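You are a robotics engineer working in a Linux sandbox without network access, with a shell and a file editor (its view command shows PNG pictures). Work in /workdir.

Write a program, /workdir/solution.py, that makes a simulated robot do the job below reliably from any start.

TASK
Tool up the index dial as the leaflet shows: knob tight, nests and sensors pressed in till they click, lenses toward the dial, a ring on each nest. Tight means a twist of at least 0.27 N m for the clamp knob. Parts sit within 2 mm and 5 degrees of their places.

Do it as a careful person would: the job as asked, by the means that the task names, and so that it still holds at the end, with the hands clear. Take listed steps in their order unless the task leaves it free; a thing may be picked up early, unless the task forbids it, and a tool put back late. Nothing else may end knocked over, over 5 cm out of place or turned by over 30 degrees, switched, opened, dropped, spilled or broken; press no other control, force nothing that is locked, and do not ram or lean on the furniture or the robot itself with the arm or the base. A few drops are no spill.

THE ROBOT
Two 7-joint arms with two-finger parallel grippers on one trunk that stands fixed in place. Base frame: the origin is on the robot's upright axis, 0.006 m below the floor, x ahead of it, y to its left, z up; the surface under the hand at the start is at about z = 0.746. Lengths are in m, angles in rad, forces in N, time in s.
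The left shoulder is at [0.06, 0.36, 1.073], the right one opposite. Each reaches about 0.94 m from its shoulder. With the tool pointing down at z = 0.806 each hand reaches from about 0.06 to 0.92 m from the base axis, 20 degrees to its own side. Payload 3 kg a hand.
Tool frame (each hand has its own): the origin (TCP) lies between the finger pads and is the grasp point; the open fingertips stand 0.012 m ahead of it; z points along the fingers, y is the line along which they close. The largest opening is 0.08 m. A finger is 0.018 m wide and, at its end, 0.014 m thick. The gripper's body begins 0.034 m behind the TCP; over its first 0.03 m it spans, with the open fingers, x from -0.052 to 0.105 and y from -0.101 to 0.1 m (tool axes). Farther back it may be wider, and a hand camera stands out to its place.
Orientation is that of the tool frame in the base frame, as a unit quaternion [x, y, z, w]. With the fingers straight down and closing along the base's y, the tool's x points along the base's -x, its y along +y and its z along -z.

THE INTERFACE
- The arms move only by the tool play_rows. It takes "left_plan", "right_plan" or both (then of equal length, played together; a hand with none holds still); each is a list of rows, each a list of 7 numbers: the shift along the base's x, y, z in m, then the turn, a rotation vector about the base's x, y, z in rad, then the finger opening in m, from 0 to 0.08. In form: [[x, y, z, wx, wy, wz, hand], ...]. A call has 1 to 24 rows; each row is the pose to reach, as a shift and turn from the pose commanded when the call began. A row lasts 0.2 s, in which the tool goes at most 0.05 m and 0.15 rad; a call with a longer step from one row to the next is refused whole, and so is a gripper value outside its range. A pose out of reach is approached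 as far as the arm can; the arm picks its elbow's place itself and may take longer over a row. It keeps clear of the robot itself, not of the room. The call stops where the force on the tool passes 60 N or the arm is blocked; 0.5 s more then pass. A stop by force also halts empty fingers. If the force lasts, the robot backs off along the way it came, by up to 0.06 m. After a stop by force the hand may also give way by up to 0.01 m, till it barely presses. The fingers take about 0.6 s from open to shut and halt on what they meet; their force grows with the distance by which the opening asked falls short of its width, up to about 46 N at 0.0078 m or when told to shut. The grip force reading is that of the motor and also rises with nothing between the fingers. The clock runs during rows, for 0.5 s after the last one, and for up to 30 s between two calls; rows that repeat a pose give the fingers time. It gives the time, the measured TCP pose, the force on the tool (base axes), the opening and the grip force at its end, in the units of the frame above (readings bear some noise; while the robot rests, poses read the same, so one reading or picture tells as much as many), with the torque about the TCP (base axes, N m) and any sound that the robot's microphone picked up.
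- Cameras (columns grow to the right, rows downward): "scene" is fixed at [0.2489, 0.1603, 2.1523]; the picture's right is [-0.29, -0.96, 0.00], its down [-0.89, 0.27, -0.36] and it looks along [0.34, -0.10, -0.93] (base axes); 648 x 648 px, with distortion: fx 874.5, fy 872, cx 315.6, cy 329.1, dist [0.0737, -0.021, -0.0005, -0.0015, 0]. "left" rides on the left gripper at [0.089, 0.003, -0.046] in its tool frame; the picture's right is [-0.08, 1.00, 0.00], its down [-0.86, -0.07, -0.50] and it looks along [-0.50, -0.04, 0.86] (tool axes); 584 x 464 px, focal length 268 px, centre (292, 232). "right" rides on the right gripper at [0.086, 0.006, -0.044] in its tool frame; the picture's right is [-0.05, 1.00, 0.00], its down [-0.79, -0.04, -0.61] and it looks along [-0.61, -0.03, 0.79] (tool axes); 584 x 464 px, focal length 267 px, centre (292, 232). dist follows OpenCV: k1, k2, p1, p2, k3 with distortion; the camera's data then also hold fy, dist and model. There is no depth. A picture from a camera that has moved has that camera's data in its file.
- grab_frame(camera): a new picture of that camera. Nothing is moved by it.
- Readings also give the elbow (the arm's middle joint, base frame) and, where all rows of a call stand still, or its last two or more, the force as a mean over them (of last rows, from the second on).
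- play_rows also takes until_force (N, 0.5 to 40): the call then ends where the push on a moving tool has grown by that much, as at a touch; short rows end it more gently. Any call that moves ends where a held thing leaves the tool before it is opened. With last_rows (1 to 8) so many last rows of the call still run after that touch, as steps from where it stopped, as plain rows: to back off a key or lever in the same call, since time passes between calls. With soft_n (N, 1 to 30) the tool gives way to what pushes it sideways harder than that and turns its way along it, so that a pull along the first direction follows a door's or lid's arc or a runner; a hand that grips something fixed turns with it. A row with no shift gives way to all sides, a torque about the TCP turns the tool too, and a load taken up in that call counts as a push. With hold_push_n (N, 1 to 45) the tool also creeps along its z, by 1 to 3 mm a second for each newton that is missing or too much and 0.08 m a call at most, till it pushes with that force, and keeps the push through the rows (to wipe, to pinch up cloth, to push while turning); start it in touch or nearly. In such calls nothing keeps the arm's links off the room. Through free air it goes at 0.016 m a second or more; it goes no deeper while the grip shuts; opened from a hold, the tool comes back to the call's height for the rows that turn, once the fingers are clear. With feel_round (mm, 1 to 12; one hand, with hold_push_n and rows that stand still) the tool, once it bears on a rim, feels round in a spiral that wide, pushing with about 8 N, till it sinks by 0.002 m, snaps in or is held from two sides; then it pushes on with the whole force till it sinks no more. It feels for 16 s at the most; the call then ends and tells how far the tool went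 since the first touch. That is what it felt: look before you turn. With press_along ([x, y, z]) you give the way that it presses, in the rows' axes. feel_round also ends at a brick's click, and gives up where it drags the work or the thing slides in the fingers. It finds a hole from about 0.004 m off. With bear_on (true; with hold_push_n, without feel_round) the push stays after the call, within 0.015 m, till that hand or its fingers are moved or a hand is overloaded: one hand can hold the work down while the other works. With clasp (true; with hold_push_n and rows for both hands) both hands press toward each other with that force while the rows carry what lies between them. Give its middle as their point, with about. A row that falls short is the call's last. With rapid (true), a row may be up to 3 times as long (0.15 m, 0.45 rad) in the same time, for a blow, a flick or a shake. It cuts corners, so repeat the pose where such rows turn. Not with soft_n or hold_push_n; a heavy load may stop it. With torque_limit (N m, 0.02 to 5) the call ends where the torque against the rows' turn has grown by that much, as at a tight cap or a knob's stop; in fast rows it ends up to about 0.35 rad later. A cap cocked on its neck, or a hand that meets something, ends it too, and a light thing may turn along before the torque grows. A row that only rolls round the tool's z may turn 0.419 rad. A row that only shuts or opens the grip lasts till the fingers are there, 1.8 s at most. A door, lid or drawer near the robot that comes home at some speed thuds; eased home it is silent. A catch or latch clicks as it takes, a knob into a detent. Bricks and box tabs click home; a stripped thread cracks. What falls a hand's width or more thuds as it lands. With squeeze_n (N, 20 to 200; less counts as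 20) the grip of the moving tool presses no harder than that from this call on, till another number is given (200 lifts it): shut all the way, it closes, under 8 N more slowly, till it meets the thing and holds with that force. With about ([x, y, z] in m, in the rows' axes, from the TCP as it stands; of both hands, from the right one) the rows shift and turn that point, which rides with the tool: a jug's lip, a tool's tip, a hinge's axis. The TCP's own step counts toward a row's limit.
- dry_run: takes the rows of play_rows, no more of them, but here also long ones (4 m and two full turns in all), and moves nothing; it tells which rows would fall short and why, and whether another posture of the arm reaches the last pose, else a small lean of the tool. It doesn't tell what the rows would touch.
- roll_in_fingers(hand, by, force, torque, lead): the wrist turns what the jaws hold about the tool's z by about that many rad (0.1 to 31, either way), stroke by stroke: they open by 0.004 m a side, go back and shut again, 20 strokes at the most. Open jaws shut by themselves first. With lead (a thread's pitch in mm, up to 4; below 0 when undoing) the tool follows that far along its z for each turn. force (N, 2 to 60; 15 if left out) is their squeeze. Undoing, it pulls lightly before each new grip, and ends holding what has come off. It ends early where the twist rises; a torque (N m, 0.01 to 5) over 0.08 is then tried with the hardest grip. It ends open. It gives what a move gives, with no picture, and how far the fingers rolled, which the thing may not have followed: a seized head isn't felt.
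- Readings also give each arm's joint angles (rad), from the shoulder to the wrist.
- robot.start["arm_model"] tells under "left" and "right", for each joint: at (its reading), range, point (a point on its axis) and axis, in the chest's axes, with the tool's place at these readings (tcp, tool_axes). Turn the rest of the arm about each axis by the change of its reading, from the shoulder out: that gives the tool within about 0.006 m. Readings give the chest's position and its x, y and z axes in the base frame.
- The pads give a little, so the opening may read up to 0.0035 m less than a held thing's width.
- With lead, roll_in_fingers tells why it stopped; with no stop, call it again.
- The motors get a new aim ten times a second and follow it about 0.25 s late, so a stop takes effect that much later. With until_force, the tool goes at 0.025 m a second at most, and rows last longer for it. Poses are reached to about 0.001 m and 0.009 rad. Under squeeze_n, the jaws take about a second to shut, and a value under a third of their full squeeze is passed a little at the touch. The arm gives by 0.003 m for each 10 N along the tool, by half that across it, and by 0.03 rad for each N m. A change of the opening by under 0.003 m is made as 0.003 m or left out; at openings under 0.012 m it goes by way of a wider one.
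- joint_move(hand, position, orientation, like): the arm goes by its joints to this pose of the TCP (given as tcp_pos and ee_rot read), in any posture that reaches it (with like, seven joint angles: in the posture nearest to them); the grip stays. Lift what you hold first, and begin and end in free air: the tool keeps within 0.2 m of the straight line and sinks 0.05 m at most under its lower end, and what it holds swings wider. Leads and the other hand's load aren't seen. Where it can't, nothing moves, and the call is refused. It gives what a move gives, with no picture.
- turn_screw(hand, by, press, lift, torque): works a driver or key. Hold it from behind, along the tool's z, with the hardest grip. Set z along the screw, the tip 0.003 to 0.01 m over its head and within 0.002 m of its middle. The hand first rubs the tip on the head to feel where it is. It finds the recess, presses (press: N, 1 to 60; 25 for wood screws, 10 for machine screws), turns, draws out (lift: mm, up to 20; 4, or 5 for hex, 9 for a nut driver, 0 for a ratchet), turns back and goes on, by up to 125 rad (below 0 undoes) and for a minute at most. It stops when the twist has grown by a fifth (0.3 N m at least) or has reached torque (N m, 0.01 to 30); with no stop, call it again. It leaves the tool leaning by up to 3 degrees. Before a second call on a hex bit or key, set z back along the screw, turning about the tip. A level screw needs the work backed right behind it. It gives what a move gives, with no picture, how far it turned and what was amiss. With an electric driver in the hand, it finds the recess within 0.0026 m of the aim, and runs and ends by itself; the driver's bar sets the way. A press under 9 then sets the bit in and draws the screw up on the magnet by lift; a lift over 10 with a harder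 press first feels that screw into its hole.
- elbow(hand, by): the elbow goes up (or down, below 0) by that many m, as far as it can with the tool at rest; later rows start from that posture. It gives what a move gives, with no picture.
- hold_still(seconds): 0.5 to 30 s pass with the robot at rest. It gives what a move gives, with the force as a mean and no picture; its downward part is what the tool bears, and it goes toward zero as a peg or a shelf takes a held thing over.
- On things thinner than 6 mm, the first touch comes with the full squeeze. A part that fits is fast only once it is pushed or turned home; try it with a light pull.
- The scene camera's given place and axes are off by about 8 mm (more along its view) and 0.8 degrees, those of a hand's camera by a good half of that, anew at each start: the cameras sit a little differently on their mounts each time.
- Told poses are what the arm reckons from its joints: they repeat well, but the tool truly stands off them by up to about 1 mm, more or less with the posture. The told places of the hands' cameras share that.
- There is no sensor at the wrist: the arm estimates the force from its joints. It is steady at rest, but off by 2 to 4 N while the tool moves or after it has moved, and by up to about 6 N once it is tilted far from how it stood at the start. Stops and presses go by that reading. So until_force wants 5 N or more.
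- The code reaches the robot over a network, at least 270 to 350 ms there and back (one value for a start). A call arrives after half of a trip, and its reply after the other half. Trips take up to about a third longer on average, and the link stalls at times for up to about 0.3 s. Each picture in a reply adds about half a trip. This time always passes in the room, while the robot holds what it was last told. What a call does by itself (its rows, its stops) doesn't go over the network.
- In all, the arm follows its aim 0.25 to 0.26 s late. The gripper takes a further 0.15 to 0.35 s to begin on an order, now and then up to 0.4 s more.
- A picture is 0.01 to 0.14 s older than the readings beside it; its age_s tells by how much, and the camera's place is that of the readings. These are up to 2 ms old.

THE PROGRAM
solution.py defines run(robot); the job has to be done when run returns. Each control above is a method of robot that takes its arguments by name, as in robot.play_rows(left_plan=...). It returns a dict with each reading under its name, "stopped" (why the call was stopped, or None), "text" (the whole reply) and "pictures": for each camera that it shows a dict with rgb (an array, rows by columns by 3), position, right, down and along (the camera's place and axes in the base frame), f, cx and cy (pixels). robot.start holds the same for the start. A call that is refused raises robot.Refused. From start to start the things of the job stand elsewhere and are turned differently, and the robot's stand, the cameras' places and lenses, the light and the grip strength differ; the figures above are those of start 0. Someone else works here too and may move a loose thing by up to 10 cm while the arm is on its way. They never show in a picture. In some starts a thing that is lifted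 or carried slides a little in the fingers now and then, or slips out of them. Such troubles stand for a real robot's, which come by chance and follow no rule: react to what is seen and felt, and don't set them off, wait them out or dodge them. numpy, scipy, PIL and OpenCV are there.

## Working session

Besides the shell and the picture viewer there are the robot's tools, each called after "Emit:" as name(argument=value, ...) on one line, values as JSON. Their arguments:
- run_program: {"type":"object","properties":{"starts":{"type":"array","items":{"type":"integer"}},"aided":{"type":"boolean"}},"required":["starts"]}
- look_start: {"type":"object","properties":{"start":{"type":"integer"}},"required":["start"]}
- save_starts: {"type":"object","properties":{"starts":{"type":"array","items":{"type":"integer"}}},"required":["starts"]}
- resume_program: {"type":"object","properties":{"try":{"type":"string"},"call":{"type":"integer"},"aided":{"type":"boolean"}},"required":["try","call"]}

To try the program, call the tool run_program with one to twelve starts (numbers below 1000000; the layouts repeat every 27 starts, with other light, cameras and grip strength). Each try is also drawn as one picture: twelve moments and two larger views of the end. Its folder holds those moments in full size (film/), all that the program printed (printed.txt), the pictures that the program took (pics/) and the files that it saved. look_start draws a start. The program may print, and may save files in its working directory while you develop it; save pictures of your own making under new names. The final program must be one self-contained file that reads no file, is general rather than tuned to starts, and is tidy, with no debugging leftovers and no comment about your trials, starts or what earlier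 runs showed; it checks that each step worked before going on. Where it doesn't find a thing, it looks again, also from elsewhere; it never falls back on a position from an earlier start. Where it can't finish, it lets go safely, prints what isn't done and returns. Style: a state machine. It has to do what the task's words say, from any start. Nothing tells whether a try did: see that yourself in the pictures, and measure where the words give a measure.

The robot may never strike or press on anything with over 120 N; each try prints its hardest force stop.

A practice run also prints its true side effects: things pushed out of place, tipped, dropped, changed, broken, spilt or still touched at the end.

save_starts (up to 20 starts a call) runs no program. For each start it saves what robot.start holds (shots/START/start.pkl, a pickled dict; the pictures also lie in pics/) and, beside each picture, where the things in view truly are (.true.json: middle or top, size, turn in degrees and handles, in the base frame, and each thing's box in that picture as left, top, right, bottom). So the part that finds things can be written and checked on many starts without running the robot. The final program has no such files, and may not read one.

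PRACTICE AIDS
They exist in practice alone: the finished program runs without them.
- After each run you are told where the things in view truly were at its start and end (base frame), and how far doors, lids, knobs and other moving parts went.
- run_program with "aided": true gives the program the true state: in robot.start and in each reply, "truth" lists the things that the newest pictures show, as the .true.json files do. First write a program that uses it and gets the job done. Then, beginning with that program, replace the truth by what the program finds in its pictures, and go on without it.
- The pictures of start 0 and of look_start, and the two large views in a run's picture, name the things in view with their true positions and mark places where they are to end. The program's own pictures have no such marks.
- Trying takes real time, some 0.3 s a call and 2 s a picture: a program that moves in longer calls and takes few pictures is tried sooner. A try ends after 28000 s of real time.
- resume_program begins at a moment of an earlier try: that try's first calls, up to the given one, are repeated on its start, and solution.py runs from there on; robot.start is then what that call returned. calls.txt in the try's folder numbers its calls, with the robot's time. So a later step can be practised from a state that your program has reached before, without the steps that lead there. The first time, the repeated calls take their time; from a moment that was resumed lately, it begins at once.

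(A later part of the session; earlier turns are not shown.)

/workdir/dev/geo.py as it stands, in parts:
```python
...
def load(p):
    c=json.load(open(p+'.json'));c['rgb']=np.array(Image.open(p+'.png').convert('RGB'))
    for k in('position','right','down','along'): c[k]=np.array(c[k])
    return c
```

Emit:
run_program(starts=[63,64,65,66,67,68,69,70,71], aided=true)

```text
start 63: the program ran to its end; ended at 77 s after 43 calls; force stops 0; side effects: none; picture: runs/009_start63/film.png
truly, at the start (base frame, m): dial plate middle [0.564, 0.212, 0.756], turned 94.0 degrees; pull dowel middle [0.349, 0.324, 0.762], turned 6.0 degrees; pull dowel middle [0.441, -0.014, 0.762], turned -42.0 degrees; thick washer middle [0.444, 0.419, 0.747], turned -176.0 degrees; sample ring middle [0.575, -0.125, 0.762], turned -146.0 degrees; sample ring middle [0.635, -0.121, 0.762], turned -46.0 degrees; sample ring middle [0.579, -0.183, 0.762], turned 27.0 degrees; sample ring middle [0.638, -0.179, 0.762], turned 116.0 degrees; sample ring middle [0.582, -0.241, 0.762], turned -48.0 degrees; sample ring middle [0.642, -0.237, 0.762], turned -110.0 degrees; ring sensor middle [0.366, -0.142, 0.751], turned 50.0 degrees; ring sensor middle [0.617, -0.049, 0.761], turned 19.0 degrees; clamp knob middle [0.426, 0.35, 0.757], turned 100.0 degrees; ring nest middle [0.488, -0.136, 0.76], turned -8.0 degrees; ring nest middle [0.442, -0.363, 0.76], turned -114.0 degrees; ring nest middle [0.571, -0.374, 0.76], turned -14.0 degrees
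truly, at the end (base frame, m): dial plate middle [0.564, 0.212, 0.756], turned 94.0 degrees; pull dowel middle [0.349, 0.324, 0.762], turned 6.0 degrees; pull dowel middle [0.441, -0.014, 0.762], turned -42.0 degrees; thick washer middle [0.444, 0.419, 0.747], turned -176.0 degrees; sample ring middle [0.575, -0.125, 0.762], turned -146.0 degrees; sample ring middle [0.635, -0.121, 0.762], turned -46.0 degrees; sample ring middle [0.579, -0.183, 0.762], turned 27.0 degrees; sample ring middle [0.638, -0.179, 0.762], turned 116.0 degrees; sample ring middle [0.582, -0.241, 0.762], turned -48.0 degrees; sample ring middle [0.642, -0.237, 0.762], turned -110.0 degrees; ring sensor middle [0.366, -0.142, 0.751], turned 50.0 degrees; ring sensor middle [0.617, -0.049, 0.761], turned 19.0 degrees; clamp knob middle [0.426, 0.35, 0.757], turned 100.0 degrees; ring nest middle [0.488, -0.136, 0.76], turned -8.0 degrees; ring nest middle [0.442, -0.363, 0.76], turned -114.0 degrees; ring nest middle [0.571, -0.374, 0.76], turned -14.0 degrees

start 64: the program ran to its end; ended at 72 s after 43 calls; force stops 0; side effects: none; picture: runs/009_start64/film.png
truly, at the start (base frame, m): dial plate middle [0.778, -0.001, 0.751], turned -112.0 degrees; pull dowel middle [0.64, -0.025, 0.757], turned 87.0 degrees; pull dowel middle [0.557, -0.1, 0.757], turned -5.0 degrees; thick washer middle [0.719, 0.279, 0.742], turned 135.0 degrees; sample ring middle [0.744, -0.341, 0.757], turned 70.0 degrees; sample ring middle [0.801, -0.359, 0.757], turned -108.0 degrees; sample ring middle [0.726, -0.396, 0.757], turned -134.0 degrees; sample ring middle [0.783, -0.414, 0.757], turned 41.0 degrees; sample ring middle [0.708, -0.451, 0.757], turned 118.0 degrees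; sample ring middle [0.765, -0.47, 0.757], turned -167.0 degrees; ring sensor middle [0.53, -0.233, 0.746], turned -127.0 degrees; ring sensor middle [0.736, 0.169, 0.746], turned 25.0 degrees; clamp knob middle [0.861, 0.186, 0.752], turned 174.0 degrees; ring nest middle [0.673, -0.537, 0.755], turned 150.0 degrees; ring nest middle [0.5, -0.541, 0.755], turned 51.0 degrees; ring nest middle [0.49, -0.437, 0.755], turned -82.0 degrees
truly, at the end (base frame, m): dial plate middle [0.778, -0.001, 0.751], turned -112.0 degrees; pull dowel middle [0.64, -0.025, 0.757], turned 87.0 degrees; pull dowel middle [0.557, -0.1, 0.757], turned -5.0 degrees; thick washer middle [0.719, 0.279, 0.742], turned 135.0 degrees; sample ring middle [0.744, -0.341, 0.757], turned 70.0 degrees; sample ring middle [0.801, -0.359, 0.757], turned -108.0 degrees; sample ring middle [0.726, -0.396, 0.757], turned -134.0 degrees; sample ring middle [0.783, -0.414, 0.757], turned 41.0 degrees; sample ring middle [0.708, -0.451, 0.757], turned 118.0 degrees; sample ring middle [0.765, -0.47, 0.757], turned -167.0 degrees; ring sensor middle [0.53, -0.233, 0.746], turned -127.0 degrees; ring sensor middle [0.736, 0.169, 0.746], turned 25.0 degrees; clamp knob middle [0.861, 0.186, 0.752], turned 174.0 degrees; ring nest middle [0.673, -0.537, 0.755], turned 150.0 degrees; ring nest middle [0.49, -0.437, 0.755], turned -82.0 degrees; ring nest middle [0.839, -0.285, 0.755], turned -127.0 degrees

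start 65: the program ran to its end; ended at 76 s after 43 calls; force stops 0; side effects: none; picture: runs/009_start65/film.png
truly, at the start (base frame, m): dial plate middle [0.742, 0.143, 0.75], turned -2.0 degrees; pull dowel middle [0.53, 0.129, 0.756], turned -134.0 degrees; pull dowel middle [0.592, 0.008, 0.756], turned -124.0 degrees; thick washer middle [0.672, 0.366, 0.741], turned 14.0 degrees; sample ring middle [0.771, -0.218, 0.756], turned -82.0 degrees; sample ring middle [0.83, -0.21, 0.756], turned -82.0 degrees; sample ring middle [0.778, -0.276, 0.756], turned 69.0 degrees; sample ring middle [0.838, -0.268, 0.756], turned -82.0 degrees; sample ring middle [0.786, -0.333, 0.756], turned -150.0 degrees; sample ring middle [0.845, -0.325, 0.756], turned 88.0 degrees; ring sensor middle [0.572, 0.361, 0.745], turned -174.0 degrees; ring sensor middle [0.865, -0.015, 0.745], turned -24.0 degrees; clamp knob middle [0.777, 0.349, 0.751], turned -102.0 degrees; ring nest middle [0.581, -0.075, 0.754], turned -15.0 degrees; ring nest middle [0.592, -0.156, 0.754], turned 35.0 degrees; ring nest middle [0.852, -0.448, 0.754], turned 105.0 degrees
truly, at the end (base frame, m): dial plate middle [0.742, 0.143, 0.75], turned -2.0 degrees; pull dowel middle [0.53, 0.129, 0.756], turned -134.0 degrees; pull dowel middle [0.592, 0.008, 0.756], turned -124.0 degrees; thick washer middle [0.672, 0.366, 0.741], turned 14.0 degrees; sample ring middle [0.771, -0.218, 0.756], turned -82.0 degrees; sample ring middle [0.83, -0.21, 0.756], turned -82.0 degrees; sample ring middle [0.778, -0.276, 0.756], turned 69.0 degrees; sample ring middle [0.838, -0.268, 0.756], turned -82.0 degrees; sample ring middle [0.786, -0.333, 0.756], turned -150.0 degrees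; sample ring middle [0.845, -0.325, 0.756], turned 88.0 degrees; ring sensor middle [0.572, 0.361, 0.745], turned -174.0 degrees; ring sensor middle [0.865, -0.015, 0.745], turned -24.0 degrees; clamp knob middle [0.777, 0.349, 0.751], turned -102.0 degrees; ring nest middle [0.581, -0.075, 0.754], turned -15.0 degrees; ring nest middle [0.592, -0.156, 0.754], turned 35.0 degrees; ring nest middle [0.852, -0.448, 0.754], turned 105.0 degrees

start 66: the program ran to its end; ended at 75 s after 43 calls; force stops 0; side effects: none; picture: runs/009_start66/film.png
truly, at the start (base frame, m): dial plate middle [0.507, 0.546, 0.76], turned -60.0 degrees; pull dowel middle [0.48, 0.695, 0.766], turned 76.0 degrees; pull dowel middle [0.415, 0.728, 0.766], turned 46.0 degrees; thick washer middle [0.34, 0.605, 0.751], turned -39.0 degrees; sample ring middle [0.736, 0.273, 0.766], turned 17.0 degrees; sample ring middle [0.778, 0.316, 0.766], turned 170.0 degrees; sample ring middle [0.777, 0.232, 0.766], turned -41.0 degrees; sample ring middle [0.819, 0.275, 0.766], turned -167.0 degrees; sample ring middle [0.818, 0.192, 0.766], turned -125.0 degrees; sample ring middle [0.86, 0.234, 0.766], turned 58.0 degrees; ring sensor middle [0.586, 0.155, 0.759], turned 142.0 degrees; ring sensor middle [0.304, 0.703, 0.755], turned -44.0 degrees; clamp knob middle [0.437, 0.329, 0.761], turned -153.0 degrees; ring nest middle [0.502, 0.306, 0.764], turned -146.0 degrees; ring nest middle [0.838, 0.034, 0.764], turned -83.0 degrees; ring nest middle [0.785, -0.021, 0.764], turned 161.0 degrees
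truly, at the end (base frame, m): dial plate middle [0.507, 0.546, 0.76], turned -60.0 degrees; pull dowel middle [0.48, 0.695, 0.766], turned 76.0 degrees; pull dowel middle [0.415, 0.728, 0.766], turned 46.0 degrees; thick washer middle [0.34, 0.605, 0.751], turned -39.0 degrees; sample ring middle [0.736, 0.273, 0.766], turned 17.0 degrees; sample ring middle [0.778, 0.316, 0.766], turned 170.0 degrees; sample ring middle [0.777, 0.232, 0.766], turned -41.0 degrees; sample ring middle [0.819, 0.275, 0.766], turned -167.0 degrees; sample ring middle [0.818, 0.192, 0.766], turned -125.0 degrees; sample ring middle [0.86, 0.234, 0.766], turned 58.0 degrees; ring sensor middle [0.586, 0.155, 0.759], turned 142.0 degrees; ring sensor middle [0.304, 0.703, 0.755], turned -44.0 degrees; clamp knob middle [0.437, 0.329, 0.761], turned -153.0 degrees; ring nest middle [0.502, 0.306, 0.764], turned -146.0 degrees; ring nest middle [0.838, 0.034, 0.764], turned -83.0 degrees; ring nest middle [0.785, -0.021, 0.764], turned 161.0 degrees

start 67: the program ran to its end; ended at 75 s after 43 calls; force stops 0; side effects: none; picture: runs/009_start67/film.png
truly, at the start (base frame, m): dial plate middle [0.675, 0.279, 0.754], turned -161.0 degrees; pull dowel middle [0.51, 0.343, 0.76], turned -19.0 degrees; pull dowel middle [0.407, -0.074, 0.76], turned 1.0 degrees; thick washer middle [0.423, 0.107, 0.745], turned -123.0 degrees; sample ring middle [0.636, -0.127, 0.76], turned -69.0 degrees; sample ring middle [0.692, -0.106, 0.76], turned -91.0 degrees; sample ring middle [0.657, -0.181, 0.76], turned -125.0 degrees; sample ring middle [0.713, -0.16, 0.76], turned -156.0 degrees; sample ring middle [0.678, -0.235, 0.76], turned -69.0 degrees; sample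 ring middle [0.734, -0.214, 0.76], turned -100.0 degrees; ring sensor middle [0.471, -0.075, 0.749], turned 8.0 degrees; ring sensor middle [0.521, -0.077, 0.753], turned 179.0 degrees; clamp knob middle [0.824, 0.347, 0.755], turned -46.0 degrees; ring nest middle [0.42, -0.142, 0.758], turned 3.0 degrees; ring nest middle [0.525, -0.372, 0.758], turned 65.0 degrees; ring nest middle [0.695, -0.373, 0.758], turned 39.0 degrees
truly, at the end (base frame, m): dial plate middle [0.675, 0.279, 0.754], turned -161.0 degrees; pull dowel middle [0.51, 0.343, 0.76], turned -19.0 degrees; pull dowel middle [0.407, -0.074, 0.76], turned 1.0 degrees; thick washer middle [0.423, 0.107, 0.745], turned -123.0 degrees; sample ring middle [0.636, -0.127, 0.76], turned -69.0 degrees; sample ring middle [0.692, -0.106, 0.76], turned -91.0 degrees; sample ring middle [0.657, -0.181, 0.76], turned -125.0 degrees; sample ring middle [0.713, -0.16, 0.76], turned -156.0 degrees; sample ring middle [0.678, -0.235, 0.76], turned -69.0 degrees; sample ring middle [0.734, -0.214, 0.76], turned -100.0 degrees; ring sensor middle [0.471, -0.075, 0.749], turned 8.0 degrees; ring sensor middle [0.521, -0.077, 0.753], turned 179.0 degrees; clamp knob middle [0.824, 0.347, 0.755], turned -46.0 degrees; ring nest middle [0.42, -0.142, 0.758], turned 3.0 degrees; ring nest middle [0.525, -0.372, 0.758], turned 65.0 degrees; ring nest middle [0.695, -0.373, 0.758], turned 39.0 degrees

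start 68: the program ran to its end; ended at 72 s after 43 calls; force stops 0; side effects: none; picture: runs/009_start68/film.png
truly, at the start (base frame, m): dial plate middle [0.605, 0.256, 0.757], turned 54.0 degrees; pull dowel middle [0.578, 0.446, 0.763], turned -36.0 degrees; pull dowel middle [0.662, 0.421, 0.763], turned 61.0 degrees; thick washer middle [0.808, 0.404, 0.749], turned -122.0 degrees; sample ring middle [0.582, -0.167, 0.764], turned 112.0 degrees; sample ring middle [0.641, -0.175, 0.764], turned -163.0 degrees; sample ring middle [0.574, -0.225, 0.764], turned -98.0 degrees; sample ring middle [0.633, -0.233, 0.764], turned -120.0 degrees; sample ring middle [0.566, -0.282, 0.764], turned -171.0 degrees; sample ring middle [0.626, -0.29, 0.764], turned -37.0 degrees; ring sensor middle [0.39, 0.097, 0.752], turned 99.0 degrees; ring sensor middle [0.392, -0.073, 0.752], turned -120.0 degrees; clamp knob middle [0.505, 0.441, 0.759], turned -159.0 degrees; ring nest middle [0.364, -0.183, 0.762], turned -169.0 degrees; ring nest middle [0.727, 0.039, 0.762], turned 67.0 degrees; ring nest middle [0.417, 0.035, 0.762], turned -173.0 degrees
truly, at the end (base frame, m): dial plate middle [0.605, 0.256, 0.757], turned 54.0 degrees; pull dowel middle [0.578, 0.446, 0.763], turned -36.0 degrees; pull dowel middle [0.662, 0.421, 0.763], turned 61.0 degrees; thick washer middle [0.808, 0.404, 0.749], turned -122.0 degrees; sample ring middle [0.582, -0.167, 0.764], turned 112.0 degrees; sample ring middle [0.641, -0.175, 0.764], turned -163.0 degrees; sample ring middle [0.574, -0.225, 0.764], turned -98.0 degrees; sample ring middle [0.633, -0.233, 0.764], turned -120.0 degrees; sample ring middle [0.566, -0.282, 0.764], turned -171.0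 degrees; sample ring middle [0.626, -0.29, 0.764], turned -37.0 degrees; ring sensor middle [0.39, 0.097, 0.752], turned 99.0 degrees; ring sensor middle [0.392, -0.073, 0.752], turned -120.0 degrees; clamp knob middle [0.505, 0.441, 0.759], turned -159.0 degrees; ring nest middle [0.364, -0.183, 0.762], turned -169.0 degrees; ring nest middle [0.727, 0.039, 0.762], turned 67.0 degrees; ring nest middle [0.417, 0.035, 0.762], turned -173.0 degrees

start 69: the program ran to its end; ended at 75 s after 43 calls; force stops 0; side effects: none; picture: runs/009_start69/film.png
truly, at the start (base frame, m): dial plate middle [0.621, 0.251, 0.749], turned -7.0 degrees; pull dowel middle [0.44, 0.063, 0.755], turned 102.0 degrees; pull dowel middle [0.425, 0.325, 0.755], turned -93.0 degrees; thick washer middle [0.418, 0.414, 0.74], turned -27.0 degrees; sample ring middle [0.593, -0.147, 0.755], turned -23.0 degrees; sample ring middle [0.649, -0.125, 0.755], turned 122.0 degrees; sample ring middle [0.614, -0.201, 0.755], turned -11.0 degrees; sample ring middle [0.67, -0.179, 0.755], turned 38.0 degrees; sample ring middle [0.635, -0.255, 0.755], turned -166.0 degrees; sample ring middle [0.691, -0.233, 0.755], turned -69.0 degrees; ring sensor middle [0.458, -0.124, 0.744], turned -2.0 degrees; ring sensor middle [0.389, 0.106, 0.744], turned -144.0 degrees; clamp knob middle [0.681, 0.438, 0.75], turned 145.0 degrees; ring nest middle [0.764, -0.161, 0.753], turned 120.0 degrees; ring nest middle [0.463, -0.38, 0.753], turned -166.0 degrees; ring nest middle [0.411, 0.001, 0.753], turned -141.0 degrees
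truly, at the end (base frame, m): dial plate middle [0.621, 0.251, 0.749], turned -7.0 degrees; pull dowel middle [0.44, 0.063, 0.755], turned 102.0 degrees; pull dowel middle [0.425, 0.325, 0.755], turned -93.0 degrees; thick washer middle [0.418, 0.414, 0.74], turned -27.0 degrees; sample ring middle [0.593, -0.147, 0.755], turned -23.0 degrees; sample ring middle [0.649, -0.125, 0.755], turned 122.0 degrees; sample ring middle [0.614, -0.201, 0.755], turned -11.0 degrees; sample ring middle [0.67, -0.179, 0.755], turned 38.0 degrees; sample ring middle [0.635, -0.255, 0.755], turned -166.0 degrees; sample ring middle [0.691, -0.233, 0.755], turned -69.0 degrees; ring sensor middle [0.458, -0.124, 0.744], turned -2.0 degrees; ring sensor middle [0.389, 0.106, 0.744], turned -144.0 degrees; clamp knob middle [0.681, 0.438, 0.75], turned 145.0 degrees; ring nest middle [0.764, -0.161, 0.753], turned 120.0 degrees; ring nest middle [0.463, -0.38, 0.753], turned -166.0 degrees; ring nest middle [0.411, 0.001, 0.753], turned -141.0 degrees

start 70: the program ran to its end; ended at 75 s after 43 calls; force stops 0; side effects: none; picture: runs/009_start70/film.png
truly, at the start (base frame, m): dial plate middle [0.789, 0.123, 0.757], turned 164.0 degrees; pull dowel middle [0.583, 0.275, 0.763], turned 99.0 degrees; pull dowel middle [0.51, -0.048, 0.763], turned -97.0 degrees; thick washer middle [0.621, 0.052, 0.749], turned -16.0 degrees; sample ring middle [0.726, -0.245, 0.764], turned -81.0 degrees; sample ring middle [0.786, -0.249, 0.764], turned -45.0 degrees; sample ring middle [0.722, -0.303, 0.764], turned 148.0 degrees; sample ring middle [0.782, -0.307, 0.764], turned 68.0 degrees; sample ring middle [0.718, -0.36, 0.764], turned 97.0 degrees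; sample ring middle [0.777, -0.365, 0.764], turned -108.0 degrees; ring sensor middle [0.505, 0.081, 0.752], turned 135.0 degrees; ring sensor middle [0.588, -0.273, 0.766], turned -32.0 degrees; clamp knob middle [0.663, 0.275, 0.759], turned -152.0 degrees; ring nest middle [0.535, -0.115, 0.762], turned 146.0 degrees; ring nest middle [0.547, -0.486, 0.762], turned -171.0 degrees; ring nest middle [0.504, -0.399, 0.762], turned 95.0 degrees
truly, at the end (base frame, m): dial plate middle [0.789, 0.123, 0.757], turned 164.0 degrees; pull dowel middle [0.51, -0.048, 0.763], turned -97.0 degrees; thick washer middle [0.621, 0.052, 0.749], turned -16.0 degrees; sample ring middle [0.726, -0.245, 0.764], turned -81.0 degrees; sample ring middle [0.786, -0.249, 0.764], turned -45.0 degrees; sample ring middle [0.722, -0.303, 0.764], turned 148.0 degrees; sample ring middle [0.782, -0.307, 0.764], turned 68.0 degrees; sample ring middle [0.718, -0.36, 0.764], turned 97.0 degrees; sample ring middle [0.777, -0.365, 0.764], turned -108.0 degrees; ring sensor middle [0.505, 0.081, 0.752], turned 135.0 degrees; ring sensor middle [0.588, -0.273, 0.766], turned -32.0 degrees; ring nest middle [0.535, -0.115, 0.762], turned 146.0 degrees; ring nest middle [0.547, -0.486, 0.762], turned -171.0 degrees; ring nest middle [0.504, -0.399, 0.762], turned 95.0 degrees; ring nest middle [0.855, -0.336, 0.762], turned 127.0 degrees; ring nest middle [0.595, -0.187, 0.762], turned -139.0 degrees

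start 71: the program ran to its end; ended at 71 s after 43 calls; force stops 0; side effects: none; picture: runs/009_start71/film.png
truly, at the start (base frame, m): dial plate middle [0.725, 0.025, 0.757], turned 148.0 degrees; pull dowel middle [0.497, -0.14, 0.763], turned -128.0 degrees; pull dowel middle [0.795, -0.188, 0.763], turned 64.0 degrees; thick washer middle [0.556, 0.204, 0.749], turned -43.0 degrees; sample ring middle [0.634, -0.341, 0.764], turned -30.0 degrees; sample ring middle [0.694, -0.351, 0.764], turned -99.0 degrees; sample ring middle [0.625, -0.399, 0.764], turned 24.0 degrees; sample ring middle [0.684, -0.408, 0.764], turned 120.0 degrees; sample ring middle [0.616, -0.456, 0.764], turned -159.0 degrees; sample ring middle [0.675, -0.466, 0.764], turned -25.0 degrees; ring sensor middle [0.685, 0.186, 0.752], turned -6.0 degrees; ring sensor middle [0.594, -0.29, 0.752], turned -107.0 degrees; clamp knob middle [0.717, 0.247, 0.759], turned 115.0 degrees; ring nest middle [0.443, -0.34, 0.762], turned 49.0 degrees; ring nest middle [0.791, -0.436, 0.762], turned 163.0 degrees; ring nest middle [0.512, -0.204, 0.762], turned 113.0 degrees
truly, at the end (base frame, m): dial plate middle [0.725, 0.025, 0.757], turned 148.0 degrees; pull dowel middle [0.497, -0.14, 0.763], turned -128.0 degrees; pull dowel middle [0.795, -0.188, 0.763], turned 64.0 degrees; thick washer middle [0.556, 0.204, 0.749], turned -43.0 degrees; sample ring middle [0.634, -0.341, 0.764], turned -30.0 degrees; sample ring middle [0.694, -0.351, 0.764], turned -99.0 degrees; sample ring middle [0.625, -0.399, 0.764], turned 24.0 degrees; sample ring middle [0.684, -0.408, 0.764], turned 120.0 degrees; sample ring middle [0.616, -0.456, 0.764], turned -159.0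 degrees; sample ring middle [0.675, -0.466, 0.764], turned -25.0 degrees; ring sensor middle [0.685, 0.186, 0.752], turned -6.0 degrees; ring sensor middle [0.594, -0.29, 0.752], turned -107.0 degrees; clamp knob middle [0.717, 0.247, 0.759], turned 115.0 degrees; ring nest middle [0.443, -0.34, 0.762], turned 49.0 degrees; ring nest middle [0.791, -0.436, 0.762], turned 163.0 degrees; ring nest middle [0.512, -0.204, 0.762], turned 113.0 degrees
```

Emit:
run_program(starts=[72,73,74,75,76,77,78,79,80], aided=true)

```text
start 72: the program ran to its end; ended at 81 s after 47 calls; force stops 0; side effects: none; picture: runs/010_start72/film.png
truly, at the start (base frame, m): dial plate middle [0.576, 0.189, 0.757], turned -67.0 degrees; pull dowel middle [0.425, 0.215, 0.763], turned -10.0 degrees; pull dowel middle [0.486, 0.061, 0.763], turned -33.0 degrees; thick washer middle [0.397, 0.365, 0.748], turned 24.0 degrees; sample ring middle [0.611, -0.168, 0.763], turned 61.0 degrees; sample ring middle [0.671, -0.176, 0.763], turned -65.0 degrees; sample ring middle [0.604, -0.226, 0.763], turned 22.0 degrees; sample ring middle [0.663, -0.234, 0.763], turned -144.0 degrees; sample ring middle [0.596, -0.283, 0.763], turned -98.0 degrees; sample ring middle [0.656, -0.291, 0.763], turned 40.0 degrees; ring sensor middle [0.524, 0.4, 0.752], turned 109.0 degrees; ring sensor middle [0.466, 0.356, 0.752], turned -1.0 degrees; clamp knob middle [0.693, 0.379, 0.758], turned -80.0 degrees; ring nest middle [0.392, -0.132, 0.761], turned 88.0 degrees; ring nest middle [0.65, 0.052, 0.761], turned 46.0 degrees; ring nest middle [0.532, -0.121, 0.762], turned 78.0 degrees
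truly, at the end (base frame, m): dial plate middle [0.576, 0.189, 0.757], turned -67.0 degrees; pull dowel middle [0.425, 0.215, 0.763], turned -10.0 degrees; pull dowel middle [0.486, 0.061, 0.763], turned -33.0 degrees; thick washer middle [0.397, 0.365, 0.748], turned 24.0 degrees; sample ring middle [0.611, -0.168, 0.763], turned 61.0 degrees; sample ring middle [0.671, -0.176, 0.763], turned -65.0 degrees; sample ring middle [0.604, -0.226, 0.763], turned 22.0 degrees; sample ring middle [0.663, -0.234, 0.763], turned -144.0 degrees; sample ring middle [0.596, -0.283, 0.763], turned -98.0 degrees; sample ring middle [0.656, -0.291, 0.763], turned 40.0 degrees; ring sensor middle [0.524, 0.4, 0.752], turned 109.0 degrees; ring sensor middle [0.466, 0.356, 0.752], turned -1.0 degrees; clamp knob middle [0.693, 0.379, 0.758], turned -80.0 degrees; ring nest middle [0.392, -0.132, 0.761], turned 88.0 degrees; ring nest middle [0.65, 0.052, 0.761], turned 46.0 degrees; ring nest middle [0.532, -0.121, 0.762], turned 78.0 degrees

start 73: the program ran to its end; ended at 77 s after 47 calls; force stops 0; side effects: none; picture: runs/010_start73/film.png
truly, at the start (base frame, m): dial plate middle [0.697, -0.009, 0.761], turned -114.0 degrees; pull dowel middle [0.56, -0.229, 0.767], turned 32.0 degrees; pull dowel middle [0.912, 0.126, 0.767], turned -18.0 degrees; thick washer middle [0.551, 0.171, 0.752], turned 104.0 degrees; sample ring middle [0.722, -0.366, 0.767], turned 4.0 degrees; sample ring middle [0.776, -0.393, 0.767], turned -116.0 degrees; sample ring middle [0.697, -0.418, 0.767], turned 52.0 degrees; sample ring middle [0.75, -0.445, 0.767], turned 4.0 degrees; sample ring middle [0.671, -0.47, 0.767], turned 80.0 degrees; sample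 ring middle [0.725, -0.497, 0.767], turned 57.0 degrees; ring sensor middle [0.697, 0.139, 0.756], turned -11.0 degrees; ring sensor middle [0.503, -0.026, 0.756], turned 98.0 degrees; clamp knob middle [0.638, 0.175, 0.762], turned 145.0 degrees; ring nest middle [0.483, -0.32, 0.765], turned 3.0 degrees; ring nest middle [0.829, -0.155, 0.765], turned 166.0 degrees; ring nest middle [0.688, -0.316, 0.766], turned 137.0 degrees
truly, at the end (base frame, m): dial plate middle [0.697, -0.009, 0.761], turned -114.0 degrees; pull dowel middle [0.56, -0.229, 0.767], turned 32.0 degrees; pull dowel middle [0.912, 0.126, 0.767], turned -18.0 degrees; thick washer middle [0.551, 0.171, 0.752], turned 104.0 degrees; sample ring middle [0.722, -0.366, 0.767], turned 4.0 degrees; sample ring middle [0.776, -0.393, 0.767], turned -116.0 degrees; sample ring middle [0.697, -0.418, 0.767], turned 52.0 degrees; sample ring middle [0.75, -0.445, 0.767], turned 4.0 degrees; sample ring middle [0.671, -0.47, 0.767], turned 80.0 degrees; sample ring middle [0.725, -0.497, 0.767], turned 57.0 degrees; ring sensor middle [0.697, 0.139, 0.756], turned -11.0 degrees; ring sensor middle [0.503, -0.026, 0.756], turned 98.0 degrees; clamp knob middle [0.638, 0.175, 0.762], turned 145.0 degrees; ring nest middle [0.483, -0.32, 0.765], turned 3.0 degrees; ring nest middle [0.829, -0.155, 0.765], turned 166.0 degrees; ring nest middle [0.688, -0.316, 0.766], turned 137.0 degrees

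start 74: the program ran to its end; ended at 77 s after 43 calls; force stops 0; side effects: none; picture: runs/010_start74/film.png
truly, at the start (base frame, m): dial plate middle [0.535, 0.13, 0.753], turned -105.0 degrees; pull dowel middle [0.456, 0.27, 0.759], turned -168.0 degrees; pull dowel middle [0.375, 0.028, 0.759], turned 10.0 degrees; thick washer middle [0.324, -0.022, 0.744], turned 105.0 degrees; sample ring middle [0.555, -0.239, 0.759], turned -136.0 degrees; sample ring middle [0.615, -0.234, 0.759], turned -86.0 degrees; sample ring middle [0.56, -0.297, 0.759], turned -45.0 degrees; sample ring middle [0.62, -0.292, 0.759], turned 86.0 degrees; sample ring middle [0.564, -0.355, 0.759], turned -159.0 degrees; sample ring middle [0.624, -0.35, 0.759], turned 75.0 degrees; ring sensor middle [0.381, 0.346, 0.748], turned 71.0 degrees; ring sensor middle [0.38, 0.262, 0.748], turned 14.0 degrees; clamp knob middle [0.526, 0.371, 0.754], turned 74.0 degrees; ring nest middle [0.33, -0.074, 0.757], turned -1.0 degrees; ring nest middle [0.406, -0.454, 0.757], turned -99.0 degrees; ring nest middle [0.642, -0.474, 0.757], turned -110.0 degrees
truly, at the end (base frame, m): dial plate middle [0.535, 0.13, 0.753], turned -105.0 degrees; pull dowel middle [0.456, 0.27, 0.759], turned -168.0 degrees; pull dowel middle [0.375, 0.028, 0.759], turned 10.0 degrees; thick washer middle [0.324, -0.022, 0.744], turned 105.0 degrees; sample ring middle [0.555, -0.239, 0.759], turned -136.0 degrees; sample ring middle [0.615, -0.234, 0.759], turned -86.0 degrees; sample ring middle [0.56, -0.297, 0.759], turned -45.0 degrees; sample ring middle [0.62, -0.292, 0.759], turned 86.0 degrees; sample ring middle [0.564, -0.355, 0.759], turned -159.0 degrees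; sample ring middle [0.624, -0.35, 0.759], turned 75.0 degrees; ring sensor middle [0.381, 0.346, 0.748], turned 71.0 degrees; ring sensor middle [0.38, 0.262, 0.748], turned 14.0 degrees; clamp knob middle [0.526, 0.371, 0.754], turned 74.0 degrees; ring nest middle [0.33, -0.074, 0.757], turned -1.0 degrees; ring nest middle [0.642, -0.474, 0.757], turned -110.0 degrees; ring nest middle [0.76, -0.304, 0.757], turned -173.0 degrees

start 75: the program ran to its end; ended at 76 s after 43 calls; force stops 0; side effects: none; picture: runs/010_start75/film.png
truly, at the start (base frame, m): dial plate middle [0.673, 0.153, 0.743], turned -163.0 degrees; pull dowel middle [0.5, -0.03, 0.749], turned 11.0 degrees; pull dowel middle [0.802, 0.338, 0.749], turned -26.0 degrees; thick washer middle [0.485, 0.08, 0.735], turned 65.0 degrees; sample ring middle [0.725, -0.261, 0.75], turned -158.0 degrees; sample ring middle [0.785, -0.257, 0.75], turned 117.0 degrees; sample ring middle [0.73, -0.319, 0.75], turned -142.0 degrees; sample ring middle [0.79, -0.315, 0.75], turned 174.0 degrees; sample ring middle [0.734, -0.377, 0.75], turned 95.0 degrees; sample ring middle [0.794, -0.372, 0.75], turned -24.0 degrees; ring sensor middle [0.565, -0.17, 0.738], turned -171.0 degrees; ring sensor middle [0.518, 0.289, 0.738], turned -27.0 degrees; clamp knob middle [0.666, 0.32, 0.745], turned 76.0 degrees; ring nest middle [0.694, -0.466, 0.748], turned 110.0 degrees; ring nest middle [0.844, -0.041, 0.748], turned 24.0 degrees; ring nest middle [0.726, -0.193, 0.748], turned -90.0 degrees
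truly, at the end (base frame, m): dial plate middle [0.673, 0.153, 0.743], turned -163.0 degrees; pull dowel middle [0.5, -0.03, 0.749], turned 11.0 degrees; pull dowel middle [0.802, 0.338, 0.749], turned -26.0 degrees; thick washer middle [0.485, 0.08, 0.735], turned 65.0 degrees; sample ring middle [0.725, -0.261, 0.75], turned -158.0 degrees; sample ring middle [0.785, -0.257, 0.75], turned 117.0 degrees; sample ring middle [0.73, -0.319, 0.75], turned -142.0 degrees; sample ring middle [0.79, -0.315, 0.75], turned 174.0 degrees; sample ring middle [0.734, -0.377, 0.75], turned 95.0 degrees; sample ring middle [0.794, -0.372, 0.75], turned -24.0 degrees; ring sensor middle [0.565, -0.17, 0.738], turned -171.0 degrees; ring sensor middle [0.518, 0.289, 0.738], turned -27.0 degrees; clamp knob middle [0.666, 0.32, 0.745], turned 76.0 degrees; ring nest middle [0.694, -0.466, 0.748], turned 110.0 degrees; ring nest middle [0.844, -0.041, 0.748], turned 24.0 degrees; ring nest middle [0.726, -0.193, 0.748], turned -90.0 degrees

start 76: the program ran to its end; ended at 79 s after 43 calls; force stops 0; side effects: none; picture: runs/010_start76/film.png
truly, at the start (base frame, m): dial plate middle [0.684, 0.214, 0.753], turned -86.0 degrees; pull dowel middle [0.447, 0.237, 0.759], turned 60.0 degrees; pull dowel middle [0.464, 0.317, 0.759], turned 13.0 degrees; thick washer middle [0.502, 0.367, 0.744], turned 160.0 degrees; sample ring middle [0.656, -0.171, 0.759], turned -90.0 degrees; sample ring middle [0.716, -0.171, 0.759], turned -95.0 degrees; sample ring middle [0.656, -0.229, 0.759], turned -68.0 degrees; sample ring middle [0.716, -0.229, 0.759], turned 125.0 degrees; sample ring middle [0.657, -0.287, 0.759], turned -163.0 degrees; sample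 ring middle [0.717, -0.287, 0.759], turned -149.0 degrees; ring sensor middle [0.657, 0.421, 0.748], turned -177.0 degrees; ring sensor middle [0.586, -0.115, 0.752], turned -139.0 degrees; clamp knob middle [0.458, 0.471, 0.754], turned 167.0 degrees; ring nest middle [0.501, -0.094, 0.757], turned 41.0 degrees; ring nest middle [0.45, -0.244, 0.757], turned 111.0 degrees; ring nest middle [0.452, 0.033, 0.757], turned -176.0 degrees
truly, at the end (base frame, m): dial plate middle [0.684, 0.214, 0.753], turned -86.0 degrees; pull dowel middle [0.447, 0.237, 0.759], turned 60.0 degrees; pull dowel middle [0.464, 0.317, 0.759], turned 13.0 degrees; thick washer middle [0.502, 0.367, 0.744], turned 160.0 degrees; sample ring middle [0.656, -0.171, 0.759], turned -90.0 degrees; sample ring middle [0.716, -0.171, 0.759], turned -95.0 degrees; sample ring middle [0.656, -0.229, 0.759], turned -68.0 degrees; sample ring middle [0.716, -0.229, 0.759], turned 125.0 degrees; sample ring middle [0.657, -0.287, 0.759], turned -163.0 degrees; sample ring middle [0.717, -0.287, 0.759], turned -149.0 degrees; ring sensor middle [0.657, 0.421, 0.748], turned -177.0 degrees; ring sensor middle [0.586, -0.115, 0.752], turned -139.0 degrees; clamp knob middle [0.458, 0.471, 0.754], turned 167.0 degrees; ring nest middle [0.501, -0.094, 0.757], turned 41.0 degrees; ring nest middle [0.45, -0.244, 0.757], turned 111.0 degrees; ring nest middle [0.452, 0.033, 0.757], turned -176.0 degrees

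start 77: the program ran to its end; ended at 83 s after 47 calls; force stops 0; side effects: none; picture: runs/010_start77/film.png
truly, at the start (base frame, m): dial plate middle [0.567, 0.219, 0.746], turned 14.0 degrees; pull dowel middle [0.466, 0.087, 0.752], turned -83.0 degrees; pull dowel middle [0.551, 0.371, 0.752], turned -74.0 degrees; thick washer middle [0.452, 0.291, 0.738], turned -93.0 degrees; sample ring middle [0.463, -0.215, 0.753], turned -79.0 degrees; sample ring middle [0.522, -0.204, 0.753], turned 39.0 degrees; sample ring middle [0.474, -0.272, 0.753], turned -56.0 degrees; sample ring middle [0.533, -0.261, 0.753], turned 103.0 degrees; sample ring middle [0.485, -0.329, 0.753], turned -69.0 degrees; sample ring middle [0.544, -0.318, 0.753], turned 162.0 degrees; ring sensor middle [0.584, 0.055, 0.741], turned 46.0 degrees; ring sensor middle [0.455, 0.047, 0.746], turned -96.0 degrees; clamp knob middle [0.463, 0.415, 0.748], turned 88.0 degrees; ring nest middle [0.423, -0.134, 0.751], turned -147.0 degrees; ring nest middle [0.611, -0.234, 0.751], turned 165.0 degrees; ring nest middle [0.605, -0.349, 0.751], turned -138.0 degrees
truly, at the end (base frame, m): dial plate middle [0.567, 0.219, 0.746], turned 14.0 degrees; pull dowel middle [0.466, 0.087, 0.752], turned -83.0 degrees; pull dowel middle [0.551, 0.371, 0.752], turned -74.0 degrees; thick washer middle [0.452, 0.291, 0.738], turned -93.0 degrees; sample ring middle [0.463, -0.215, 0.753], turned -79.0 degrees; sample ring middle [0.522, -0.204, 0.753], turned 39.0 degrees; sample ring middle [0.474, -0.272, 0.753], turned -56.0 degrees; sample ring middle [0.533, -0.261, 0.753], turned 103.0 degrees; sample ring middle [0.485, -0.329, 0.753], turned -69.0 degrees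; sample ring middle [0.544, -0.318, 0.753], turned 162.0 degrees; ring sensor middle [0.584, 0.055, 0.741], turned 46.0 degrees; ring sensor middle [0.455, 0.047, 0.746], turned -96.0 degrees; clamp knob middle [0.463, 0.415, 0.748], turned 88.0 degrees; ring nest middle [0.423, -0.134, 0.751], turned -147.0 degrees; ring nest middle [0.611, -0.234, 0.751], turned 165.0 degrees; ring nest middle [0.306, 0.015, 0.751], turned -122.0 degrees

start 78: the program ran to its end; ended at 73 s after 43 calls; force stops 0; side effects: none; picture: runs/010_start78/film.png
truly, at the start (base frame, m): dial plate middle [0.575, 0.196, 0.752], turned -119.0 degrees; pull dowel middle [0.47, 0.369, 0.758], turned -151.0 degrees; pull dowel middle [0.312, -0.094, 0.758], turned 34.0 degrees; thick washer middle [0.544, 0.442, 0.743], turned -113.0 degrees; sample ring middle [0.492, -0.229, 0.758], turned 94.0 degrees; sample ring middle [0.552, -0.237, 0.758], turned -145.0 degrees; sample ring middle [0.484, -0.287, 0.758], turned 77.0 degrees; sample ring middle [0.544, -0.294, 0.758], turned 178.0 degrees; sample ring middle [0.477, -0.344, 0.758], turned -98.0 degrees; sample ring middle [0.536, -0.352, 0.758], turned -150.0 degrees; ring sensor middle [0.471, 0.034, 0.757], turned 86.0 degrees; ring sensor middle [0.637, 0.004, 0.747], turned -143.0 degrees; clamp knob middle [0.402, 0.369, 0.753], turned -92.0 degrees; ring nest middle [0.27, -0.224, 0.756], turned -88.0 degrees; ring nest middle [0.508, -0.168, 0.756], turned 8.0 degrees; ring nest middle [0.322, -0.395, 0.756], turned -49.0 degrees
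truly, at the end (base frame, m): dial plate middle [0.575, 0.196, 0.752], turned -119.0 degrees; pull dowel middle [0.47, 0.369, 0.758], turned -151.0 degrees; pull dowel middle [0.312, -0.094, 0.758], turned 34.0 degrees; sample ring middle [0.492, -0.229, 0.758], turned 94.0 degrees; sample ring middle [0.552, -0.237, 0.758], turned -145.0 degrees; sample ring middle [0.484, -0.287, 0.758], turned 77.0 degrees; sample ring middle [0.544, -0.294, 0.758], turned 178.0 degrees; sample ring middle [0.477, -0.344, 0.758], turned -98.0 degrees; ring sensor middle [0.471, 0.034, 0.757], turned 86.0 degrees; ring sensor middle [0.637, 0.004, 0.747], turned -143.0 degrees; clamp knob middle [0.402, 0.369, 0.753], turned -92.0 degrees; ring nest middle [0.27, -0.224, 0.756], turned -88.0 degrees; ring nest middle [0.508, -0.168, 0.756], turned 8.0 degrees; ring nest middle [0.322, -0.395, 0.756], turned -49.0 degrees; ring nest middle [0.612, -0.096, 0.756], turned -38.0 degrees; ring nest middle [0.394, -0.405, 0.756], turned -19.0 degrees

start 79: the program ran to its end; ended at 78 s after 43 calls; force stops 0; side effects: none; picture: runs/010_start79/film.png
truly, at the start (base frame, m): dial plate middle [0.56, 0.215, 0.756], turned -73.0 degrees; pull dowel middle [0.344, 0.353, 0.762], turned -16.0 degrees; pull dowel middle [0.453, 0.386, 0.762], turned -154.0 degrees; thick washer middle [0.653, 0.435, 0.747], turned 66.0 degrees; sample ring middle [0.521, -0.155, 0.762], turned -112.0 degrees; sample ring middle [0.579, -0.139, 0.762], turned -173.0 degrees; sample ring middle [0.536, -0.211, 0.762], turned -74.0 degrees; sample ring middle [0.594, -0.194, 0.762], turned -153.0 degrees; sample ring middle [0.552, -0.266, 0.762], turned -74.0 degrees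; sample ring middle [0.61, -0.25, 0.762], turned 32.0 degrees; ring sensor middle [0.582, 0.056, 0.761], turned -161.0 degrees; ring sensor middle [0.394, 0.393, 0.751], turned 39.0 degrees; clamp knob middle [0.581, 0.405, 0.757], turned -179.0 degrees; ring nest middle [0.366, 0.086, 0.76], turned -6.0 degrees; ring nest middle [0.783, -0.155, 0.76], turned -155.0 degrees; ring nest middle [0.324, -0.119, 0.76], turned -37.0 degrees
truly, at the end (base frame, m): dial plate middle [0.56, 0.215, 0.756], turned -73.0 degrees; pull dowel middle [0.344, 0.353, 0.762], turned -16.0 degrees; pull dowel middle [0.453, 0.386, 0.762], turned -154.0 degrees; thick washer middle [0.653, 0.435, 0.747], turned 66.0 degrees; sample ring middle [0.521, -0.155, 0.762], turned -112.0 degrees; sample ring middle [0.579, -0.139, 0.762], turned -173.0 degrees; sample ring middle [0.536, -0.211, 0.762], turned -74.0 degrees; sample ring middle [0.594, -0.194, 0.762], turned -153.0 degrees; ring sensor middle [0.582, 0.056, 0.761], turned -161.0 degrees; ring sensor middle [0.394, 0.393, 0.751], turned 39.0 degrees; clamp knob middle [0.581, 0.405, 0.757], turned -179.0 degrees; ring nest middle [0.366, 0.086, 0.76], turned -6.0 degrees; ring nest middle [0.783, -0.155, 0.76], turned -155.0 degrees; ring nest middle [0.657, -0.088, 0.76], turned 137.0 degrees; ring holder middle [0.565, -0.203, 0.753], turned -74.0 degrees; nest holder middle [0.408, -0.24, 0.75], turned -100.0 degrees

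start 80: the program ran to its end; ended at 75 s after 43 calls; force stops 0; side effects: none; picture: runs/010_start80/film.png
truly, at the start (base frame, m): dial plate middle [0.595, 0.158, 0.744], turned -63.0 degrees; pull dowel middle [0.424, 0.032, 0.749], turned -80.0 degrees; pull dowel middle [0.444, 0.315, 0.749], turned -31.0 degrees; thick washer middle [0.531, 0.334, 0.735], turned -153.0 degrees; sample ring middle [0.577, -0.184, 0.75], turned -86.0 degrees; sample ring middle [0.637, -0.18, 0.75], turned 117.0 degrees; sample ring middle [0.581, -0.242, 0.75], turned 135.0 degrees; sample ring middle [0.641, -0.238, 0.75], turned -139.0 degrees; sample ring middle [0.585, -0.3, 0.75], turned -86.0 degrees; sample ring middle [0.645, -0.296, 0.75], turned 21.0 degrees; ring sensor middle [0.384, 0.302, 0.738], turned -101.0 degrees; ring sensor middle [0.566, 0.346, 0.738], turned 32.0 degrees; clamp knob middle [0.69, 0.334, 0.745], turned -73.0 degrees; ring nest middle [0.729, -0.092, 0.748], turned -83.0 degrees; ring nest middle [0.377, -0.279, 0.748], turned 101.0 degrees; ring nest middle [0.542, -0.418, 0.748], turned -172.0 degrees
truly, at the end (base frame, m): dial plate middle [0.595, 0.158, 0.744], turned -63.0 degrees; pull dowel middle [0.424, 0.032, 0.749], turned -80.0 degrees; pull dowel middle [0.444, 0.315, 0.749], turned -31.0 degrees; thick washer middle [0.531, 0.334, 0.735], turned -153.0 degrees; sample ring middle [0.577, -0.184, 0.75], turned -86.0 degrees; sample ring middle [0.637, -0.18, 0.75], turned 117.0 degrees; sample ring middle [0.581, -0.242, 0.75], turned 135.0 degrees; sample ring middle [0.641, -0.238, 0.75], turned -139.0 degrees; sample ring middle [0.585, -0.3, 0.75], turned -86.0 degrees; sample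 ring middle [0.645, -0.296, 0.75], turned 21.0 degrees; ring sensor middle [0.384, 0.302, 0.738], turned -101.0 degrees; ring sensor middle [0.566, 0.346, 0.738], turned 32.0 degrees; clamp knob middle [0.69, 0.334, 0.745], turned -73.0 degrees; ring nest middle [0.729, -0.092, 0.748], turned -83.0 degrees; ring nest middle [0.377, -0.279, 0.748], turned 101.0 degrees; ring nest middle [0.542, -0.418, 0.748], turned -172.0 degrees
```

```bash
cd /workdir; mkdir -p data; for d in runs/008_* runs/009_* runs/010_*; do cp $d/log.pkl data/s${d##*start}.pkl; done; ls data | wc -l
python3 - <<'E'
import pickle,numpy as np,cv2
from PIL import Image
ims=[]
for s in range(54,81):
    d=pickle.load(open(f'data/s{s}.pkl','rb'))
    b=[l for l in d['log'] if l[1]=='base'][3]
    im=cv2.resize(b[3]['rgb'][::-1,::-1][40:424,70:514],(320,277),interpolation=cv2.INTER_AREA);cv2.putText(im,str(s),(5,20),0,.7,(255,255,0),2);ims.append(im)
ims+=[ims[0]*0]*3
Image.fromarray(np.vstack([np.hstack(ims[i:i+6]) for i in range(0,30,6)])).save('pics/m.png')
E
```

```text
27
```

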